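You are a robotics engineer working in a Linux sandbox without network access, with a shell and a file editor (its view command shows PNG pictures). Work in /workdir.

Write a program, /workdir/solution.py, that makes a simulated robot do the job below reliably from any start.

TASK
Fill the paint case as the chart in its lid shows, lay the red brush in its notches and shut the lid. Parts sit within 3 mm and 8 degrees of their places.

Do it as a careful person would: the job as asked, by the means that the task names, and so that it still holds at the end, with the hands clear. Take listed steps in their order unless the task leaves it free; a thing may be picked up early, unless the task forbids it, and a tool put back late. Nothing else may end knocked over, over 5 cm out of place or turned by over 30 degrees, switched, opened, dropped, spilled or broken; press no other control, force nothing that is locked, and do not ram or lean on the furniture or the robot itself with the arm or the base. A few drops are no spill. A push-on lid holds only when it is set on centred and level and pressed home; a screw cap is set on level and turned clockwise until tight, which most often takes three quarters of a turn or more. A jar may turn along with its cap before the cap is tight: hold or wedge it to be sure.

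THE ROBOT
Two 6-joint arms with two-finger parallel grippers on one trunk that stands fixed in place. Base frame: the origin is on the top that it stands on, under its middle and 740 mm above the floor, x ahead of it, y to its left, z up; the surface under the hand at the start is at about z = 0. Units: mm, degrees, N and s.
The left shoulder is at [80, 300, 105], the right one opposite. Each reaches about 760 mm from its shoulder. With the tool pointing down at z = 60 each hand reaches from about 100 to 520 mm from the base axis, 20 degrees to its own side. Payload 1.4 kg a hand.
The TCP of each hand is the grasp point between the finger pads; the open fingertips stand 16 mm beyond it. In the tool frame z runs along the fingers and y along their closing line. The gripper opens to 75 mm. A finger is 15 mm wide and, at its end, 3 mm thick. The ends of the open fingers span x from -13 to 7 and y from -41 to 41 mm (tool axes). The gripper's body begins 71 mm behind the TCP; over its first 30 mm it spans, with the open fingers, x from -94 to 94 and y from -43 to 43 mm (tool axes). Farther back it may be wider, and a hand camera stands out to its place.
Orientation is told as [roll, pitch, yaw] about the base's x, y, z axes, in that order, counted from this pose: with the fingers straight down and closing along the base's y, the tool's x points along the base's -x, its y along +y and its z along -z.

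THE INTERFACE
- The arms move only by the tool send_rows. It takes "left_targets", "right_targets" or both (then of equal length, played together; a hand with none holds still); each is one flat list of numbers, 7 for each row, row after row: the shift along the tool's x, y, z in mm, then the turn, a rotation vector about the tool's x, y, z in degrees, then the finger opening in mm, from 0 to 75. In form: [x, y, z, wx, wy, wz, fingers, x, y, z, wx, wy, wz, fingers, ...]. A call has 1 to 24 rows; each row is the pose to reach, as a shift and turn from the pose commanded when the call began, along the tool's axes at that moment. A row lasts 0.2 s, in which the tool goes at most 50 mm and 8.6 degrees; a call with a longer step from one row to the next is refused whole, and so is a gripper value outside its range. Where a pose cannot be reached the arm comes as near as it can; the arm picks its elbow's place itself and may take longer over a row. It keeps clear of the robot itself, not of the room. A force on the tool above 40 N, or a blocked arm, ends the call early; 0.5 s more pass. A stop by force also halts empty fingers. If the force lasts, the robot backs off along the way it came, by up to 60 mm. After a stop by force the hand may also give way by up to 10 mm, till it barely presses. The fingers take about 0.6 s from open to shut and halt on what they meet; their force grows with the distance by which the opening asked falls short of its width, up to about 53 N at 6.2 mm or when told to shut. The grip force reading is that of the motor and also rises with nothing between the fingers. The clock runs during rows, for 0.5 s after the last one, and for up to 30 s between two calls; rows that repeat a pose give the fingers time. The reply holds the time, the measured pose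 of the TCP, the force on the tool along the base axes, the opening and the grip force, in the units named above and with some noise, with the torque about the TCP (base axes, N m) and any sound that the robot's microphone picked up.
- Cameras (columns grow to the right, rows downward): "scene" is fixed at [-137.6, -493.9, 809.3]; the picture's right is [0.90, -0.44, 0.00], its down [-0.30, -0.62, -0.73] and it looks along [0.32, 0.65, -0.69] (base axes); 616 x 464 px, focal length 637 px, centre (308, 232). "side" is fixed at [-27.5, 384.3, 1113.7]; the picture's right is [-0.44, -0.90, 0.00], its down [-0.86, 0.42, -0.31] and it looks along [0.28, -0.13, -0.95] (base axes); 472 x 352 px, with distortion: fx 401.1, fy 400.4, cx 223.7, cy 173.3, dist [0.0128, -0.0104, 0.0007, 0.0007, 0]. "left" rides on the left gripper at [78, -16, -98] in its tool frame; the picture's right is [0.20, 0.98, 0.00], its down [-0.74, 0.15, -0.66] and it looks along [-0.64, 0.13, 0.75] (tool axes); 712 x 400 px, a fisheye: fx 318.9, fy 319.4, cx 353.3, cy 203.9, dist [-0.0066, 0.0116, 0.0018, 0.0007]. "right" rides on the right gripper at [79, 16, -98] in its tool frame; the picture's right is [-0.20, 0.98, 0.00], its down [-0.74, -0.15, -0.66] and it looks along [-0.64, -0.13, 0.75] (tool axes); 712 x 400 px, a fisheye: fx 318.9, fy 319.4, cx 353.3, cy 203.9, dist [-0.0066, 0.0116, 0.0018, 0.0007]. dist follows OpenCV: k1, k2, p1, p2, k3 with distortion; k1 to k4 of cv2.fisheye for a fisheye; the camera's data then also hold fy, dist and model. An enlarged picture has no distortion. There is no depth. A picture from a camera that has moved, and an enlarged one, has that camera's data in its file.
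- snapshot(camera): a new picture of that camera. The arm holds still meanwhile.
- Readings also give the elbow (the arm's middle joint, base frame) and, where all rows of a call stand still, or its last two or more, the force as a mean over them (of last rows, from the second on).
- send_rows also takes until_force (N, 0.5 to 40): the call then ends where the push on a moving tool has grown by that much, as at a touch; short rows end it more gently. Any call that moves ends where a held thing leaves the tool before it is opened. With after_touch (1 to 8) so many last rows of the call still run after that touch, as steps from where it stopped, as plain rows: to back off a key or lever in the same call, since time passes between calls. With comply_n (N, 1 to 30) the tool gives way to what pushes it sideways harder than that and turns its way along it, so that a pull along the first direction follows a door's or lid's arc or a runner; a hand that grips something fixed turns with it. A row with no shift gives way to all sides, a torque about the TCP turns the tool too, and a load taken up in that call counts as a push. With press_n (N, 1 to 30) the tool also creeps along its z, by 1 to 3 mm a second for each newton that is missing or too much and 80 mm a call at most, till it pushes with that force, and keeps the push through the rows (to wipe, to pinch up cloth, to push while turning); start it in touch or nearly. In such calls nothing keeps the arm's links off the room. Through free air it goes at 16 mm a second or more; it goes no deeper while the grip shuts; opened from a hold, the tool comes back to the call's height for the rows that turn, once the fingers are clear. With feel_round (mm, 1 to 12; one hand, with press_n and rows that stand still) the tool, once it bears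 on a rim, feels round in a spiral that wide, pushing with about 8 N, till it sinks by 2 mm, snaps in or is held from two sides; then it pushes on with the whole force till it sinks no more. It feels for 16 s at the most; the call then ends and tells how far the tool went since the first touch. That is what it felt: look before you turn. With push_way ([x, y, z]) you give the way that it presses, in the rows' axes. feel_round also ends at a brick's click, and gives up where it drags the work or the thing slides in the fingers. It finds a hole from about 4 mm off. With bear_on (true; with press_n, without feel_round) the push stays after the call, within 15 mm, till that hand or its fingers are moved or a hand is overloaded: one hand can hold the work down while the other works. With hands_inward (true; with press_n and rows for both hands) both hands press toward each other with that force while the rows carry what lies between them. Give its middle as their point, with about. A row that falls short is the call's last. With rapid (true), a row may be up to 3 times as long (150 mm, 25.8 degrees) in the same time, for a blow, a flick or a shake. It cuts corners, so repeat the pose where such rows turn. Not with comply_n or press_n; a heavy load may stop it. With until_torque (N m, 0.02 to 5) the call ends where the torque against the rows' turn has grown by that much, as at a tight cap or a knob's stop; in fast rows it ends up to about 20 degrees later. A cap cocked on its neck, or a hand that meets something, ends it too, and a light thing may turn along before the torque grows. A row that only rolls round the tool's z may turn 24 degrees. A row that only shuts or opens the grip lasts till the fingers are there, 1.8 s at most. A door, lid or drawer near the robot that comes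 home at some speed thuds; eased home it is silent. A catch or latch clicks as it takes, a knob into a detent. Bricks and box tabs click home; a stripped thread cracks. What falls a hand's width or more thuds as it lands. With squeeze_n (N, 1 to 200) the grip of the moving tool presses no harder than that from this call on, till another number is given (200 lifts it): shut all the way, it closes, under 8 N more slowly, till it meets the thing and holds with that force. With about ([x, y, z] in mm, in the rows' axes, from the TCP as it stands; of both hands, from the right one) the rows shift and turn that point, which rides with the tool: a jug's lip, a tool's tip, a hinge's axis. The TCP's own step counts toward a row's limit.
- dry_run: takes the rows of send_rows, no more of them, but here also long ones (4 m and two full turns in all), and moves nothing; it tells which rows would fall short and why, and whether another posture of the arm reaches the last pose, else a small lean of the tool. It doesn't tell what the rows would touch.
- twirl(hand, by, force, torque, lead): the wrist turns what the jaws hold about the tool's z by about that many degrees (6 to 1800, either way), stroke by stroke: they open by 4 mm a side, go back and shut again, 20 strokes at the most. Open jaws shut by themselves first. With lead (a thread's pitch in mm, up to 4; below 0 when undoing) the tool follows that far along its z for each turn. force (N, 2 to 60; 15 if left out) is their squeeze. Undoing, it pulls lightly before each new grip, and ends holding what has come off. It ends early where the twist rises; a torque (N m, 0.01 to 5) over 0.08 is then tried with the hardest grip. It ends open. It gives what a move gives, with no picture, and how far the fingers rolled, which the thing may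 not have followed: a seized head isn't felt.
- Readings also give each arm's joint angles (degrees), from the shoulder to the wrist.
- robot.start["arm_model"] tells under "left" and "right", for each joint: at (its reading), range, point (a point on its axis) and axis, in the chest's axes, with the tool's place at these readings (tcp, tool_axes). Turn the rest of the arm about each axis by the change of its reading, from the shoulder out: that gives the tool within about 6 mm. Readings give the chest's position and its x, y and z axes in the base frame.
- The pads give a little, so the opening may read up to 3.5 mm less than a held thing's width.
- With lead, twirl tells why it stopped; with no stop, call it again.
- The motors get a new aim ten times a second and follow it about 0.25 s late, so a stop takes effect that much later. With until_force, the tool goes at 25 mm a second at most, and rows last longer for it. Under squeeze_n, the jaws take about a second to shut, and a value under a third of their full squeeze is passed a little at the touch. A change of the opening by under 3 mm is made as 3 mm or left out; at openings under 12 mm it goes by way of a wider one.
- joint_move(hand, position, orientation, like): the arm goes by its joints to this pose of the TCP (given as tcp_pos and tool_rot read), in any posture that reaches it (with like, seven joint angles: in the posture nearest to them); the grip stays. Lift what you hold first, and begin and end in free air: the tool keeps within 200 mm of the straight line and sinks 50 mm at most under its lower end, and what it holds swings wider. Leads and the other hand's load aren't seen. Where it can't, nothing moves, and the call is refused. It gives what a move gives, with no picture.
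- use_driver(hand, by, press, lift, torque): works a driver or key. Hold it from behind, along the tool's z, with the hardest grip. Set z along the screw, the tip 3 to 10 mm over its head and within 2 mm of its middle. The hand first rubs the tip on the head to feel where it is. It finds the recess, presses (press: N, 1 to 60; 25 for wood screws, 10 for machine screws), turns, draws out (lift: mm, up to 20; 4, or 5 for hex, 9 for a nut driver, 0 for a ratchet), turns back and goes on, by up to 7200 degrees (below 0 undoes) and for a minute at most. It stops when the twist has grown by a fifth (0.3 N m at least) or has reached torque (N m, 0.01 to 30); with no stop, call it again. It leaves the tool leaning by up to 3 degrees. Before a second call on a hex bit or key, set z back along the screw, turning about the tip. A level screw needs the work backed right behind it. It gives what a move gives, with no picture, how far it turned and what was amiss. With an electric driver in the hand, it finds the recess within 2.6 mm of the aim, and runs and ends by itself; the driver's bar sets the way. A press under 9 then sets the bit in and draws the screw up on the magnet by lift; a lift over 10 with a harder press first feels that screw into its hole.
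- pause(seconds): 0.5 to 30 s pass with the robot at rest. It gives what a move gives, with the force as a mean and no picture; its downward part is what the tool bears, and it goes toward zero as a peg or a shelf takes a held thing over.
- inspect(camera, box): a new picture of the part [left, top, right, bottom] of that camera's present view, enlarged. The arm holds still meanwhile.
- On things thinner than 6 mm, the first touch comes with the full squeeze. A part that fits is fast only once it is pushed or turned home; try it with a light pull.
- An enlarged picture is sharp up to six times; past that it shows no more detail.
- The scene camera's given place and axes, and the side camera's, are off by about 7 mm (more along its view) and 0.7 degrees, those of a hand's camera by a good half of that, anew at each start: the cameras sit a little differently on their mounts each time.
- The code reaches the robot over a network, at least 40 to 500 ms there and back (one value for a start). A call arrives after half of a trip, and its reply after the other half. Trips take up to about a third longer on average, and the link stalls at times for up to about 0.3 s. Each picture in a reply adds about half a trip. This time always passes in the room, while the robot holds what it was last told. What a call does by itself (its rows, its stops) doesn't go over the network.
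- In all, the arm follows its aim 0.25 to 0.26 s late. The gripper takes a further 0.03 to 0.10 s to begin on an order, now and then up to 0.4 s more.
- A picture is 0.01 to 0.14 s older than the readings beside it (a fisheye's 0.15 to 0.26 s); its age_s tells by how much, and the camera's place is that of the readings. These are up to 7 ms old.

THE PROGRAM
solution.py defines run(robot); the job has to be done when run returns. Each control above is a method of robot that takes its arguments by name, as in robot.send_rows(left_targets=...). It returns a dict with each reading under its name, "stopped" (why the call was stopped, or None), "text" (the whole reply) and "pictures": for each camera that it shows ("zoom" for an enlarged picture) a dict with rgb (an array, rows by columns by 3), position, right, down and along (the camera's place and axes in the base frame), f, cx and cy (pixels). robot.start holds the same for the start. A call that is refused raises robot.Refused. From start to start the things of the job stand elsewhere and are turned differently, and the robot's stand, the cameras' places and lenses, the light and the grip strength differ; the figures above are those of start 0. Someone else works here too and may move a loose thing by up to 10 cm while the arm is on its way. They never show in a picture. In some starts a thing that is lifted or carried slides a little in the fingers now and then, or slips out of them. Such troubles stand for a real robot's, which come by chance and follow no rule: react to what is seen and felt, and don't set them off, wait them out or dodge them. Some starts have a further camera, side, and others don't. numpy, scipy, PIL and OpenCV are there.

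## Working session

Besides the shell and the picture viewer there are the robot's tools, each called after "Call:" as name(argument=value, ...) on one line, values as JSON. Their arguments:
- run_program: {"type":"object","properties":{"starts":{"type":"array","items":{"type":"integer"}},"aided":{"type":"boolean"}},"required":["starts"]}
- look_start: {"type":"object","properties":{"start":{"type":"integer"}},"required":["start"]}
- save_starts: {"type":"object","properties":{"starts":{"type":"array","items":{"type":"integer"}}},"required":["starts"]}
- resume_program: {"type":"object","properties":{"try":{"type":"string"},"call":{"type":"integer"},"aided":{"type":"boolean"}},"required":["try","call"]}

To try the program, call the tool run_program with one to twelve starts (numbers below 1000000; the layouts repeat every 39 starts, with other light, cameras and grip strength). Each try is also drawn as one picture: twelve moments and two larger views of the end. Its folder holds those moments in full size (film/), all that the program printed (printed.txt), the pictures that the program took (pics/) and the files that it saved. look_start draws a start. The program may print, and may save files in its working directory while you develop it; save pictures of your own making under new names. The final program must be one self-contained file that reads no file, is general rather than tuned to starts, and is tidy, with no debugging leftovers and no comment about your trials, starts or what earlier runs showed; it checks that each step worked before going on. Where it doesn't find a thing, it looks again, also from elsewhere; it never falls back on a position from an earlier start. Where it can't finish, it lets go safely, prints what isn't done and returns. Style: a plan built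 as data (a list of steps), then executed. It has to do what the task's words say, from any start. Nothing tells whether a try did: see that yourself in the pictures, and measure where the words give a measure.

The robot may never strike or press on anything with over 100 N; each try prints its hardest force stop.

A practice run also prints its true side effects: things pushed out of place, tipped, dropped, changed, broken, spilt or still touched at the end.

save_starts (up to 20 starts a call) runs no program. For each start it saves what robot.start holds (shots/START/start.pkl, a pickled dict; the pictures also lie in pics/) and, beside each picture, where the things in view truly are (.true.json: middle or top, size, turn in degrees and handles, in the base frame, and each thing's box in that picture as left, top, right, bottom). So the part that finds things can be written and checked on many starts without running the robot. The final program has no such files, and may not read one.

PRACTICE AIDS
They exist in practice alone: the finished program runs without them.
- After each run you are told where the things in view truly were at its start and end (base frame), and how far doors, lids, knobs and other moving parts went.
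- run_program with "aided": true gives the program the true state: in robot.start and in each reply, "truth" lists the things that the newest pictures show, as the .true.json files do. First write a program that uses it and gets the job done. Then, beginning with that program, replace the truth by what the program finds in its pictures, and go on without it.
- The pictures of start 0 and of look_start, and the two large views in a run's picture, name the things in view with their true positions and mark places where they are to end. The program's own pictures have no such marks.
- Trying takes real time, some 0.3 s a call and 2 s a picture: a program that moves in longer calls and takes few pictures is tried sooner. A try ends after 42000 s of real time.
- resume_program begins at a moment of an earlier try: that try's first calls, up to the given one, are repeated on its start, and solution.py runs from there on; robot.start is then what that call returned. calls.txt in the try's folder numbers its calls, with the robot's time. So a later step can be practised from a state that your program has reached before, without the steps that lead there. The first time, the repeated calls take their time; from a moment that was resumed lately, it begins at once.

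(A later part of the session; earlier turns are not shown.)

View /workdir/view/m.png

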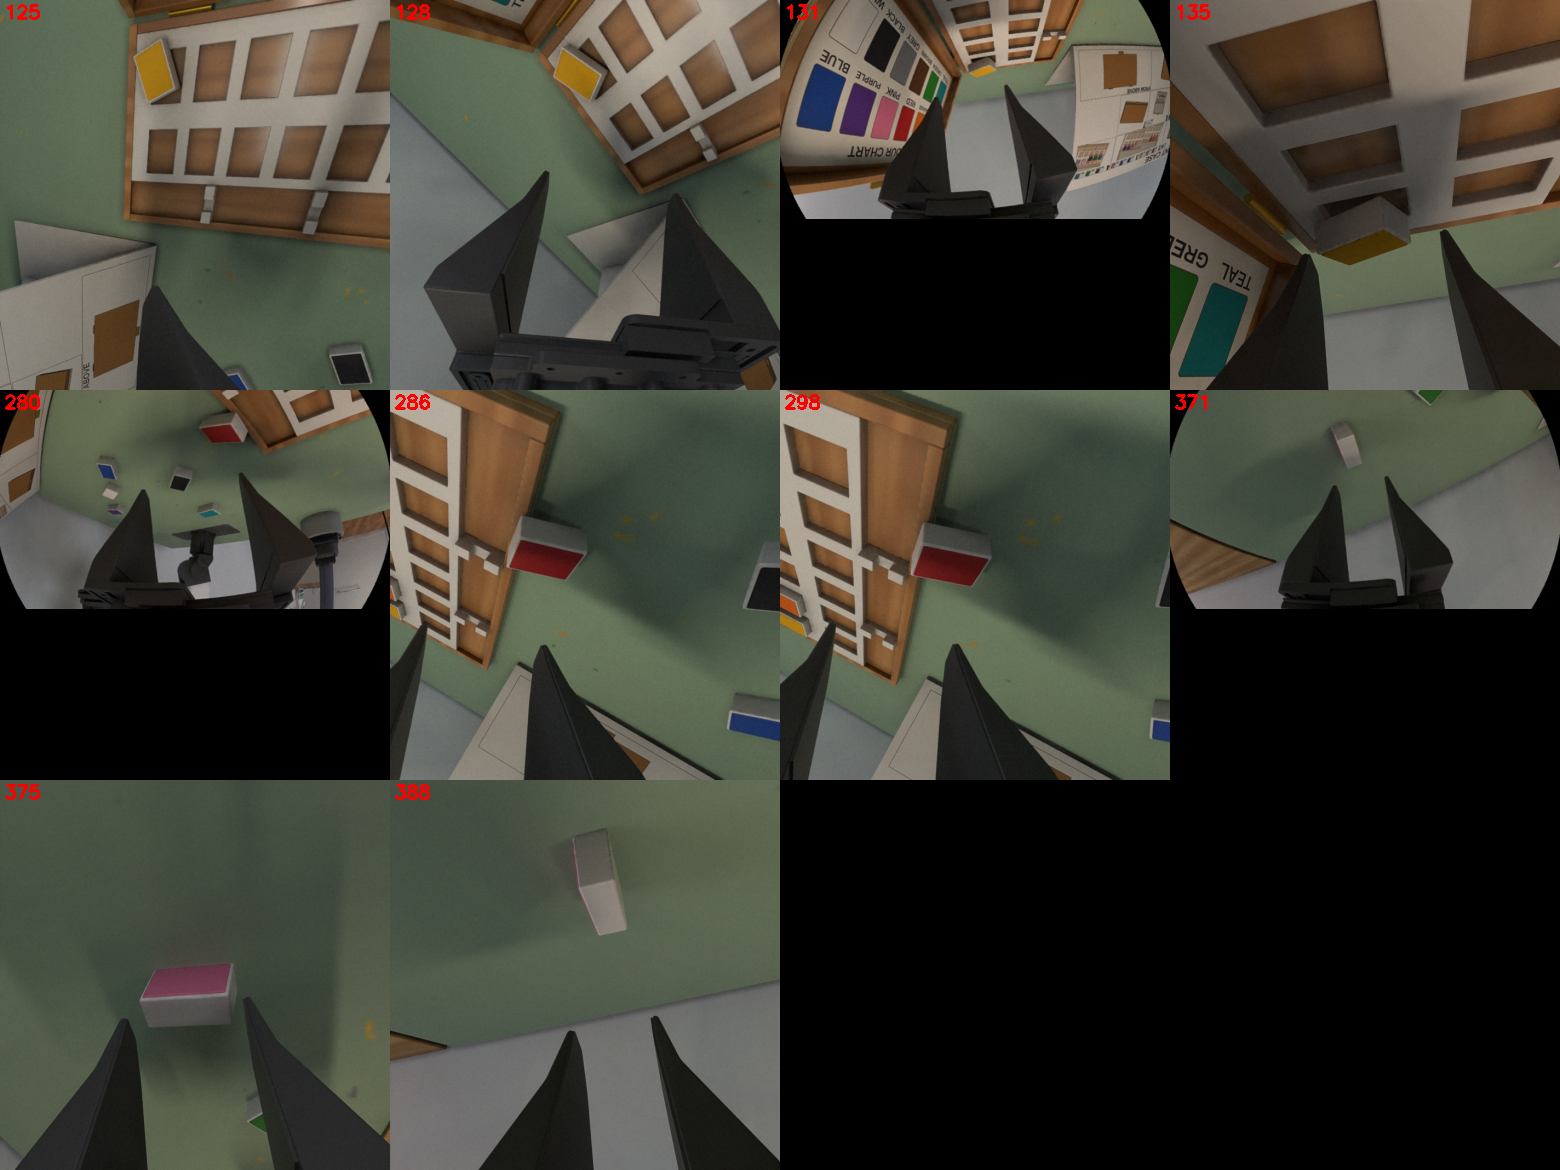

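```bash
cd /workdir; wc -l src/*.py
```

```text
   336 src/10_geometry.py
   144 src/20_space.py
   285 src/30_picture.py
   148 src/40_models.py
    82 src/45_table.py
   245 src/47_find.py
   236 src/50_arm.py
   211 src/52_parts.py
   235 src/55_scene.py
   157 src/60_job.py
   419 src/62_carry.py
   177 src/64_lid.py
   283 src/70_survey.py
  2958 total
```

```bash
cd /workdir; cat src/47_find.py
```

```text
# ---------------------------------------------------------------------------
# Finding things in a picture
# ---------------------------------------------------------------------------

NEAR_STAGES = [moves(15, 3, 4, 2), moves(2, 1, 1, 1)]
FINE_STAGES = [moves(4, 4, 3, 3), moves(3, 1, 2, 1)]
ON_TABLE = (9, 9, 4, 3, 3, 6)
TABLE_SHADE, RIM_SHADE, PAINT_SHEEN, PAPER = 0.74, 1.15, 0.06, (1.02, 0.92, 0.86)
CLOSE = 3.2
LEANS = from_vector([(0, 0, 0, x, y, 0) for x, y in ((0, 0), (16, 0), (-16, 0), (0, 16), (0, -16))])


def reaches(picture, pose, slack):
    """Ever shorter search lengths (pixels) for a thing whose guess may be slack mm off."""
    first = max(3.0, slack * picture.sharpness(pose[:3, 3]))
    return (*np.geomspace(first, 2, 2 + int(2.2 * np.log(first / 2))), 2)


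def level_frames(points, yaws=(0,)):
    return frame(rot(2, np.asarray(yaws, float))[None], np.asarray(points)[:, None]).reshape(-1, 4, 4)


def peaks(poses, values, least, apart, most):
    """The best poses that score at least so much and lie well apart."""
    values, best = values.copy(), []
    while len(best) < most and len(values) and values.max() >= least:
        best.append(poses[values.argmax()])
        values[norm(poses[:, :2, 3] - best[-1][:2, 3]) < apart] = -np.inf
    return best


def scored(score, poses, batch=3000):
    return np.concatenate([score(poses[k:k + batch]) for k in range(0, len(poses), batch)] + [[]])


def fit_case(picture, guess, filled, lid, slack=3.0):
    """The case's fit near a guess, or None if the picture does not bear it out."""
    fit = fit_edges(picture, guess, lambda eye: case_edges(filled, lid, eye), reaches(picture, guess, slack), [9] * 6)
    if fit.share < 0.62 or fit.found < 70 or tilt_of(fit.pose) > 9 or abs(fit.pose[2, 3]) > 30:
        return None
    thing, solids = tray_marks(filled), CASE_SOLID + lid_blocks(HERE, lid) + seated_blocks(filled, 1.0)
    thing = thing[(thing[:, 3] != WOOD) | (unit(picture.eye(fit.pose) - thing[:, :3])[:, 2] > 0.5)]
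    return fit if match(picture, fit.pose[None], thing, solids, 0.15)[0] > 0.45 else None


def find_case(picture, guesses, stages, filled, lid):
    """Search for the case from a set of level guesses."""
    thing, solids = tray_marks(filled), CASE_SOLID + lid_blocks(HERE, lid)[:1]
    thing = thing[in_sight(thing[:, :3], picture.eye(guesses[len(guesses) // 2]), seated_blocks(filled, 0.5))]

    def score(poses):
        return likeness(picture, poses, thing, solids)[0]

    if len(guesses) > 300:
        guesses = guesses[np.argsort(scored(lambda poses: likeness(picture, poses, thing[::5])[0], guesses))[-300:]]
    starts = [*seek(score, guesses, stages, 4), *guesses[:len(guesses) == 1]]
    fits = [fit_case(picture, pose, filled, lid, 5.0) for pose in starts]
    return max(filter(None, fits), key=lambda fit: fit.found * fit.share, default=None)


def fit_pan(picture, guess, slack=3.0, spread=ON_TABLE):
    """A pan's fit near a guess, or None. White paint shows no edge, so it is also tried without."""
    for painted, least in ((True, 0.62), (False, 0.7)):
        fit = fit_edges(picture, guess, partial(pan_edges, painted=painted), reaches(picture, guess, slack), spread)
        if fit.share > least and fit.found > 22:
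            return fit
    return None


def find_pans(picture, places):
    """Fits of the pans that stand upright on the table at any of these places."""
    def score(poses):
        return match(picture, poses, PAN_MARKS, PAN_SOLID)

    places = places[picture.shows(picture.pixels(places), 0) & (picture.sharpness(places) > 0.42)]
    poses = level_frames(places)
    poses = poses[scored(lambda some: match(picture, some, BLOB_CORE), poses) > 0.5]
    poses = poses[scored(lambda some: match(picture, some, BLOB_RING), poses) > 0.45]
    poses = level_frames(poses[:, :3, 3], range(0, 180, 20))
    fits = []
    for pose in peaks(poses, scored(score, poses), 0.42, 26, 24):
        pose = seek(score, pose, [moves(3, 1.5, 12, 4)])[0]
        in_view = picture.shows(picture.pixels(apply(pose, loop(12, 18, PAN[2], 4)))).mean() > 0.7
        fit = fit_pan(picture, pose, 4.0) if in_view and score(pose[None])[0] > 0.52 else None
        if fit and score(fit.pose[None])[0] > 0.55:
            fits.append(fit)
    return fits


def even_patches(picture):
    """The pixels of each patch of even colour that is about as big as a face of a pan, and not bare table."""
    logs = np.log(cv2.GaussianBlur(picture.rgb, (0, 0), 1.0) + 10)
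    slope = np.hypot(cv2.Sobel(logs, -1, 1, 0), cv2.Sobel(logs, -1, 0, 1)).max(-1) / 8
    for limit in (0.008, 0.016, 0.032):
        even = np.uint8((slope < limit) & (picture.hidden == 0))
        _, labels, stats, middles = cv2.connectedComponentsWithStats(even, connectivity=4)
        sharpness = picture.sharpness(picture.on_plane(middles, 20.0))
        areas = stats[:, cv2.CC_STAT_AREA] / sharpness ** 2
        for k in np.flatnonzero((areas > 80) & (areas < 1500) & (sharpness > 0.8)):
            pixels = np.argwhere(labels == k)[:, ::-1]
            if picture.sample(pixels, picture.kinds[GREEN]).mean() < 0.7:
                yield pixels


def fallen_guesses(picture, support):
    """Frames of pans, any way up, whose upper faces would match a patch. support(point) is the height under them."""
    guesses = []
    for pixels in even_patches(picture):
        for stance in STANCES:
            size, middle = np.abs(stance[:3, :3]) @ PAN, picture.on_plane(pixels.mean(0), 20.0)
            floor = support(middle)
            if floor is None:
                break
            points = picture.on_plane(pixels, floor + size[2])
            centre, sides, angle = cv2.minAreaRect(np.float32(points[:, :2]))
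            for yaw, seen in ((angle, sides), (angle + 90, sides[::-1])):
                short_by = size[:2] - seen - 2 / picture.sharpness(middle)
                guess = flat(*centre, yaw, floor) @ stance
                if np.abs(short_by - 2).max() < 5 and all(np.abs(guess - other).max() > 1 or norm(
                        guess[:3, 3] - other[:3, 3]) > 3 for other in guesses):
                    guesses.append(guess)
    return guesses


def faces_match(picture, pose, colour):
    """The share of a pan's faces that is evenly white, or of the paint's colour where that should be."""
    eye, good, whole = picture.eye(pose) - PAN_MIDDLE, 0.0, 1e-9
    for normal in np.vstack([np.eye(3), -np.eye(3)]):
        slant = unit(eye - normal * PAN / 2) @ normal
        pixels = picture.pixels(apply(pose, PAN_MIDDLE + grid(*(
            [side * size / 2] if side else np.linspace(2.2 - size / 2, size / 2 - 2.2, int(size / 2.5))
            for side, size in zip(normal, PAN)))))
        rgb = picture.sample(pixels[picture.shows(pixels)]) + 3
        if slant > 0.1 and len(rgb):
            green, warm = tints(rgb)
            like = (np.abs(green - 0.05) < 0.24) & (np.abs(warm - 0.2) < 0.42)
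            if normal[2] == 1:
                like = colour_gap(rgb * colour.sum() / rgb.sum(1, keepdims=True), colour) < 4
            good += slant * np.sum(like & (norm(np.log(rgb / np.median(rgb, 0))) < 0.4))
            whole += slant * len(rgb)
    return good / whole


def find_fallen_pans(picture, support, colour):
    """Rated fits of the pans that lie or lean any way up and may be of this colour, best first."""
    found, edges = [], partial(pan_edges, painted=not is_white(colour))
    for guess in fallen_guesses(picture, support):
        middle = shift(*apply(guess, PAN_MIDDLE))
        for lean in middle @ LEANS @ inv(middle) @ guess:
            fit = fit_edges(picture, lean, edges, reaches(picture, lean, 3.5), (10, 10, 10, 8, 8, 8))
            facing = unit(picture.eye(fit.pose) - PAN_MIDDLE)[2]
            if fit.share > 0.65 and fit.found > 60 and abs(facing) > 0.2:
                paint = pan_colour(picture, fit.pose) if stance_of(fit.pose) == UPRIGHT else None
                if paint is None or colour_gap(paint, colour) < 4.5:
                    found.append((fit.share * faces_match(picture, fit.pose, colour) ** 2 + 0.15 * (facing > 0), fit))
    return sorted(found, key=lambda rated: -rated[0])


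def find_lodged_pan(picture, case, seat):
    """The frame, in the case's, of a pan in or on the rim of a well, or None."""
    def edges(guess, painted):
        def above_tray(eye):
            rows = pan_edges(eye, painted)
            return rows[apply(guess, rows[:, :3])[:, 2] > TRAY_Z + 3]
        return above_tray

    leans = [(0, 0, 0, 0, 0, 0), (0, 0, 5, 0, 0, 0)] + [v for s in (1, -1) for v in (
        (0, 0, 2.5, 8 * s, 0, 0), (0, 0, 2.5, 0, 12 * s, 0))]
    for painted in (True, False):
        fits = [fit_edges(picture, case @ guess, edges(guess, painted), reaches(picture, case @ guess, 1.5),
                          (2, 2, 2, 3, 3, 3)) for guess in seat @ from_vector(leans)]
        best = max(fits, key=lambda fit: fit.share + 0.08 * (fit is fits[0]))
        if best.share > 0.6 and best.found > 15:
            return inv(case) @ best.pose
    return None


def sits(pan, seat):
    off = inv(seat) @ pan
    return norm(off[:2, 3]) < 2.6 and off[2, 3] < 1.8 and tilt_of(off) < 5


def fit_brush(picture, guess, slack=4.0, height_spread=2.0):
    spread = (9, 9, height_spread, 0.1, height_spread / 2, 6)
    fit = fit_edges(picture, guess, brush_edges, np.repeat(reaches(picture, guess, slack), 2), spread)
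    return fit if fit.share > 0.58 and fit.found > 20 else None


def find_brush(picture, height):
    """The fit of a brush that lies level at about this height, or None."""
    def score(poses):
        return match(picture, poses, BRUSH_MARKS, least=0.8)

    places = picture.on_plane(np.argwhere((picture.kinds[RED] > 0.7) & (picture.hidden == 0))[:, ::-1], height)
    places = np.unique(np.round(places[picture.sharpness(places) > 0.42] / (5, 5, 0.5)) * (5, 5, 0.5), axis=0)
    poses, fits = level_frames(places, range(0, 360, 6)) @ shift((BRUSH_HALF - FERRULE[0]) / 2), []
    for pose in peaks(poses, scored(score, poses), 0.45, 60, 2):
        for guess in (pose, pose @ flat(FERRULE[0] - BRUSH_HALF, 0, 180)):
            fit = fit_brush(picture, seek(score, guess, [moves(5, 1, 4, 1)])[0])
            fits += [(score(fit.pose[None])[0] + fit.share, fit)] if fit else []
    rating, fit = max(fits, key=lambda rated: rated[0], default=(0, None))
    return fit if rating > 1.35 else None


def find_shut_case(picture, guess):
    """The fit of the case with its lid down, or None."""
    guess = seek(lambda poses: likeness(picture, poses, SHUT_MARKS)[0], guess, [moves(40, 4, 9, 3), moves(3, 1, 2, 1)])[0]
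    fit = fit_edges(picture, guess, shut_edges, reaches(picture, guess, 6), (9, 9, 2, 1, 1, 5))
    covered = match(picture, fit.pose[None], SHUT_MARKS[SHUT_MARKS[:, 3] == WOOD], least=0.3)[0] > 0.7
    return fit if covered and fit.share > 0.65 and fit.found > 30 and tilt_of(fit.pose) < 3 else None


def colour_at(picture, points, least=0.5):
    """The median colour at those of the points that the picture shows, if enough of them."""
    pixels = picture.pixels(points)
    shown = picture.shows(pixels)
    return np.median(picture.sample(pixels[shown]), 0) if shown.mean() >= least else None


def pan_colour(picture, pose):
    """The paint's colour as it would be on white paper, judged by the pan's white rim or else by the table round it."""
    paint = colour_at(picture, apply(pose, grid(np.linspace(-6, 6, 5), np.linspace(-11, 11, 7), (PAN[2],))))
    if picture.sharpness(pose[:3, 3]) > CLOSE:
        rim = picture.pixels(apply(pose, loop(11.2, 17.2, PAINT_Z[0], 1)))
        rim = picture.sample(rim[picture.shows(rim)])
        return None if paint is None or len(rim) < 40 else paint / np.percentile(rim[:, 1], 70) * RIM_SHADE - PAINT_SHEEN
    pixels = picture.pixels(apply(level(pose), np.vstack([loop(12 + d, 18 + d, 0, 5) for d in (10, 18)])))
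    pixels = pixels[picture.shows(pixels) & (picture.sample(pixels, picture.kinds[GREEN]) > 0.7)]
    if paint is None or len(pixels) < 8:
        return None
    return paint / np.percentile(picture.sample(pixels)[:, 1], 65) * TABLE_SHADE - PAINT_SHEEN


def swatch_colour(picture, case, k):
    """A swatch's colour against that of the paper beside it."""
    swatch = lid_frame(case, LID_OPEN) @ shift(*SWATCHES[k])
    if unit(picture.eye(swatch))[2] > -0.4:
        return None
    ink = colour_at(picture, apply(swatch, grid(np.linspace(-7, 7, 5), np.linspace(-11, 11, 7), (0,))), 0.7)
    paper = colour_at(picture, apply(swatch, grid((-17.5, 17.5), np.linspace(-12, 12, 7), (0,))))
    if ink is None or paper is None or abs(tints(paper)[0]) > 0.2 or paper[1] < 50:
        return None
    return ink / paper * PAPER
```

```bash
cd /workdir; cat src/52_parts.py
```

```text
# ---------------------------------------------------------------------------
# The parts that are moved
# ---------------------------------------------------------------------------

def colour_gap(a, b, shade=0.28):
    """How unlike two colours are, in standard deviations; shade may dim either by a share, and gloss may pale it."""
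    a, b = np.broadcast_arrays(np.maximum(a, 0) + 0.1, np.maximum(b, 0) + 0.1)
    middle = np.sqrt(a * b)
    causes = np.stack([(1 - 0.1 / middle) * np.asarray(shade)[..., None], 0.055 / middle], -1)
    spread = causes @ np.swapaxes(causes, -1, -2) + np.eye(3) * (0.035 + 0.008 / middle[..., None]) ** 2
    d = np.log(a / b)[..., None]
    return np.sqrt((d * np.linalg.solve(spread, d)).sum((-1, -2)))


def is_white(colour):
    return colour.min() > 0.68


def best_colour(readings, sharp_enough):
    """The median of (sharpness, colour) readings, in which the sharp ones count most."""
    sharpness, colours = map(np.array, zip(*readings))
    return colours[np.argmin(norm(colours[:, None] - colours) @ np.minimum(sharpness, sharp_enough) ** 2)]


@dataclass
class Grip:
    """tool is the tool's frame in a part's as the fingers come down, squared that after the pads have turned the part."""
    tool: np.ndarray
    squared: np.ndarray
    width: float
    opening: float
    liking: float


@cache
def grip_frame(heading, pitch, lowest, aside=0.0, lean=0.0):
    """A tool frame with the pads' ends over the origin, or aside of it, and the fingers' lowest corner at a height."""
    r = rot(2, heading) @ rot(0, lean) @ rot(1, pitch) @ TOOL_DOWN
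    corners = np.array([(TIP_FRONT, 0, TIP_Z), (TIP_BACK, 0, TIP_Z), (-13, 0, 6)]) @ r.T
    x, y, _ = r @ (-1, 0, 12) + rot(2, heading) @ (aside, 0, 0)
    return frame(r, (-x, -y, lowest - corners[:, 2].min()))


GAPE, NARROW_GAPE = 16.0, 7.0
PITCHES = (-50, -40, -30, -20, -10, 0, 10, 20, 30, 40)


@dataclass(eq=False)
class Pan:
    """pose is None while a hand holds it; doubt tells how far off it may be."""
    pose: np.ndarray
    doubt: float
    readings: list = field(default_factory=list)

    NAME, SQUEEZE, MIDDLE = "pan", 30, PAN_MIDDLE
    BALLS = balls(grid((-12, 0, 12), (-18, 0, 18), (0, 15)), 0)
    block = staticmethod(pan_block)

    @property
    def colour(self):
        return best_colour(self.readings, CLOSE)

    @property
    def stands(self):
        """Whether it is upright on the table."""
        return self.pose is not None and self.pose[2, 3] < 1.5 and tilt_of(self.pose) < 1

    @property
    def tumbled(self):
        return stance_of(self.pose) != UPRIGHT

    @classmethod
    def bottom(cls, pose):
        return apply(pose, cls.BALLS[:, :3])[:, 2].min()

    @staticmethod
    def on_table(pose):
        stance = STANCES[stance_of(pose)]
        return level(pose @ inv(stance)) @ stance

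    def edges(self, eye):
        return pan_edges(eye, not is_white(self.colour))

    def unlike(self, colours):
        """How unlike each of the colours its readings are on the whole."""
        sharpness, seen = map(np.array, zip(*self.readings))
        gaps = colour_gap(colours[:, None], seen, np.where(sharpness > CLOSE, 0.15, 0.28))
        return np.sqrt(np.average(np.minimum(gaps, 8) ** 2, 1, np.minimum(sharpness, 2) ** 2))

    def grips(self, pose):
        """Grips from above, whichever way up it is; across its length is best."""
        stance = STANCES[stance_of(pose)]
        x, y, z = np.abs(stance[:3, :3]) @ PAN
        depth, gapes = (8.0, [GAPE]) if self.bottom(pose) < 1.5 else (6.5, [NARROW_GAPE, GAPE])
        return [Grip(*[inv(stance) @ grip_frame(heading, pitch, z - depth)] * 2, width, width + gape,
                     -2 * (width < y) - 0.06 * abs(pitch - 5) - 0.3 * (max(gapes) - gape))
                for heading, width in ((0, y), (90, x), (180, y), (270, x)) for pitch in PITCHES for gape in gapes]

    def makeshift_grips(self):
        """Off-centre, leaning and skew grips, good enough to get a pan out of a tight place."""
        ways = [way for way in itertools.product((0, 1, -1), repeat=3) if not (way[0] and way[2])]
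        return [Grip(grip_frame(heading + 20 * skew, pitch, 7.0, aside * (15 - width / 4), lean * 380 / width),
                     grip_frame(heading, pitch, 7.0), width, width + 10 + 8 * abs(skew),
                     -2 - 0.04 * abs(pitch) - abs(aside) - 1.2 * abs(lean) - 4 * abs(skew))
                for heading, width in zip((0, 90, 180, 270), PAN[[1, 0, 1, 0]])
                for pitch in PITCHES for aside, lean, skew in ways * (not self.tumbled)]

    @classmethod
    def ways_to_lie(cls, pose):
        """Frames over the origin, and their likings, at which to let go a pan that is now posed so.

        A hand can roll a tumbled one by a little less than a quarter turn; from there it falls on the next face.
        """
        stance = stance_of(pose)
        if stance == UPRIGHT:
            return HERE[None], [0.0]
        rolled = [frame(rot(axis, tilt)) @ STANCES[goal] for axis in (0, 1) for tilt in (-20, 20)
                  for goal in ((ON_ITS_SIDE, ON_ITS_SIDE + 1) if stance == UPSIDE_DOWN else (UPRIGHT,))]
        return np.array([STANCES[stance]] + [shift(z=-cls.bottom(way)) @ way for way in rolled]), [-30.0] + [0.0] * len(rolled)

    def locate(self, picture):
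        """Its fit in a close picture, the same way round as it was thought to be; or None."""
        if not self.stands and self.doubt > 10:
            middle = apply(self.pose, PAN_MIDDLE)
            found = find_fallen_pans(picture, lambda at: self.bottom(self.pose) if norm(at - middle) < 35 else None,
                                     self.colour)
            fit = found[0][1] if found and found[0][0] > 0.55 else None
            if fit and np.trace(inv(self.pose) @ fit.pose) < np.trace(inv(self.pose) @ fit.pose @ HALF_TURN):
                fit.pose = fit.pose @ HALF_TURN
            return fit
        stages = [moves(9, 3, 10, 5), moves(2, 1, 4, 2)] if self.stands else []
        guesses = [self.pose, *seek(lambda poses: likeness(picture, poses, PAN_MARKS, PAN_SOLID)[0], self.pose, stages)]
        fits = [fit_pan(picture, guess, slack, (5, 5, 5, 4, 4, 4)) for guess in guesses for slack in (2.5, 4.5)]
        return max(filter(None, fits), key=lambda fit: fit.share * fit.found, default=None)


@dataclass(eq=False)
class Brush:
    """Its x runs from the middle toward the bristles."""
    pose: np.ndarray
    doubt: float

    NAME, SQUEEZE, MIDDLE = "brush", 20, (0, 0, 0)
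    BALLS = balls(line((-74, 0, 0), (74, 0, 0), 12), BRUSH_RADIUS)
    block, edges, tumbled = staticmethod(brush_block), staticmethod(brush_edges), False

    @staticmethod
    def on_table(pose):
        return level(pose, BRUSH_RADIUS)

    @staticmethod
    def ways_to_lie(_):
        return shift(z=BRUSH_RADIUS + 1.5)[None], [0.0]

    def grips(self, pose, places=(-15, 0, 15)):
        """Being round, it can be taken off its rest by leaning fingers."""
        z = pose[2, 3]
        lowest, width = -min(5.0, z - 0.8), 2 * BRUSH_RADIUS
        opening = width + (NARROW_GAPE if z == LAID_Z else GAPE)
        squares = [(shift(x) @ grip_frame(heading, pitch, lowest), -0.06 * abs(pitch) - 0.1 * abs(x))
                   for heading in (0, 180) for pitch in PITCHES for x in places]
        return [Grip(frame(rot(0, lean)) @ square, square, width, opening + abs(lean) / 6, liking - 0.12 * abs(lean))
                for square, liking in squares for lean in ((0, 17, -17, 34, -34) if z == REST_Z else (0,))]

    def makeshift_grips(self):
        return self.grips(self.pose, (-24, 24))

    def locate(self, picture):
        guesses = [seek(lambda poses: likeness(picture, poses, BRUSH_MARKS)[0], picture.at_height(self.pose, z),
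                        [moves(12, 2, 6, 2), moves(2, 1, 1, 1)])[0] for z in (REST_Z, 11.0, BRUSH_RADIUS)]
        fits = [fit_brush(picture, guess, 4.5, 4.0) for guess in guesses]
        return max(filter(None, fits), key=lambda fit: fit.found * fit.share, default=None)


class Load:
    """A part in a hand. gripped is its frame in the tool's as the pads squared it, held that as last seen."""

    SLIPS = shift(z=12) @ from_vector(grid((0, -4, 4), (0,), (0, 4, 8), (0,), (0, -12, 12), (0,))) @ shift(z=-12)

    def __init__(self, part, seen, width):
        self.part, self.width = part, width
        self.closing = np.abs(seen[1, :3]) == np.abs(seen[1, :3]).max()
        axis = seen[:3, :3] @ self.closing
        square = Rotation.from_rotvec(np.cross(axis * np.sign(axis[1]), (0, 1, 0))).as_matrix()
        self.gripped = self.held = frame(square @ seen[:3, :3], seen[:3, 3])
        self.held[1, 3] -= apply(self.held, part.MIDDLE)[1]

    def balls(self):
        return np.column_stack([apply(self.held, self.part.BALLS[:, :3]), self.part.BALLS[:, 3]])

    def find(self, picture, tool):
        """See how the part sits now. Between the pads it can only slide along them and turn about the closing line."""
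        def fit(guess, slide, turn):
            spread = np.r_[np.where(self.closing, 0.4, slide), np.where(self.closing, turn, 0.7)]
            return fit_edges(picture, tool @ guess, self.part.edges, reaches(picture, tool, 2.0), spread)

        def rating(slid):
            change = to_vector(inv(tool @ self.gripped) @ slid.pose)
            return slid.share - 0.01 * norm(change[:3]) - 0.005 * norm(change[3:])

        best = fit(self.gripped, 0.7, 1.0)
        if best.share < 0.8:
            slipped = max((fit(slip @ self.gripped, 3.0, 6.0) for slip in self.SLIPS), key=rating)
            dbg('  load %.2f/%d slipped %.2f/%d' % (best.share, best.shown, slipped.share, slipped.shown), to_vector(inv(tool @ self.gripped) @ slipped.pose))  #D
            if rating(slipped) > best.share + 0.06 and slipped.found > best.found and slipped.share > 0.5:
                best, self.gripped = slipped, inv(tool) @ slipped.pose
        if best.share < 0.42:
            raise Awkward(f"the {self.part.NAME} is not seen in the hand")
        self.held = inv(tool) @ best.pose
```

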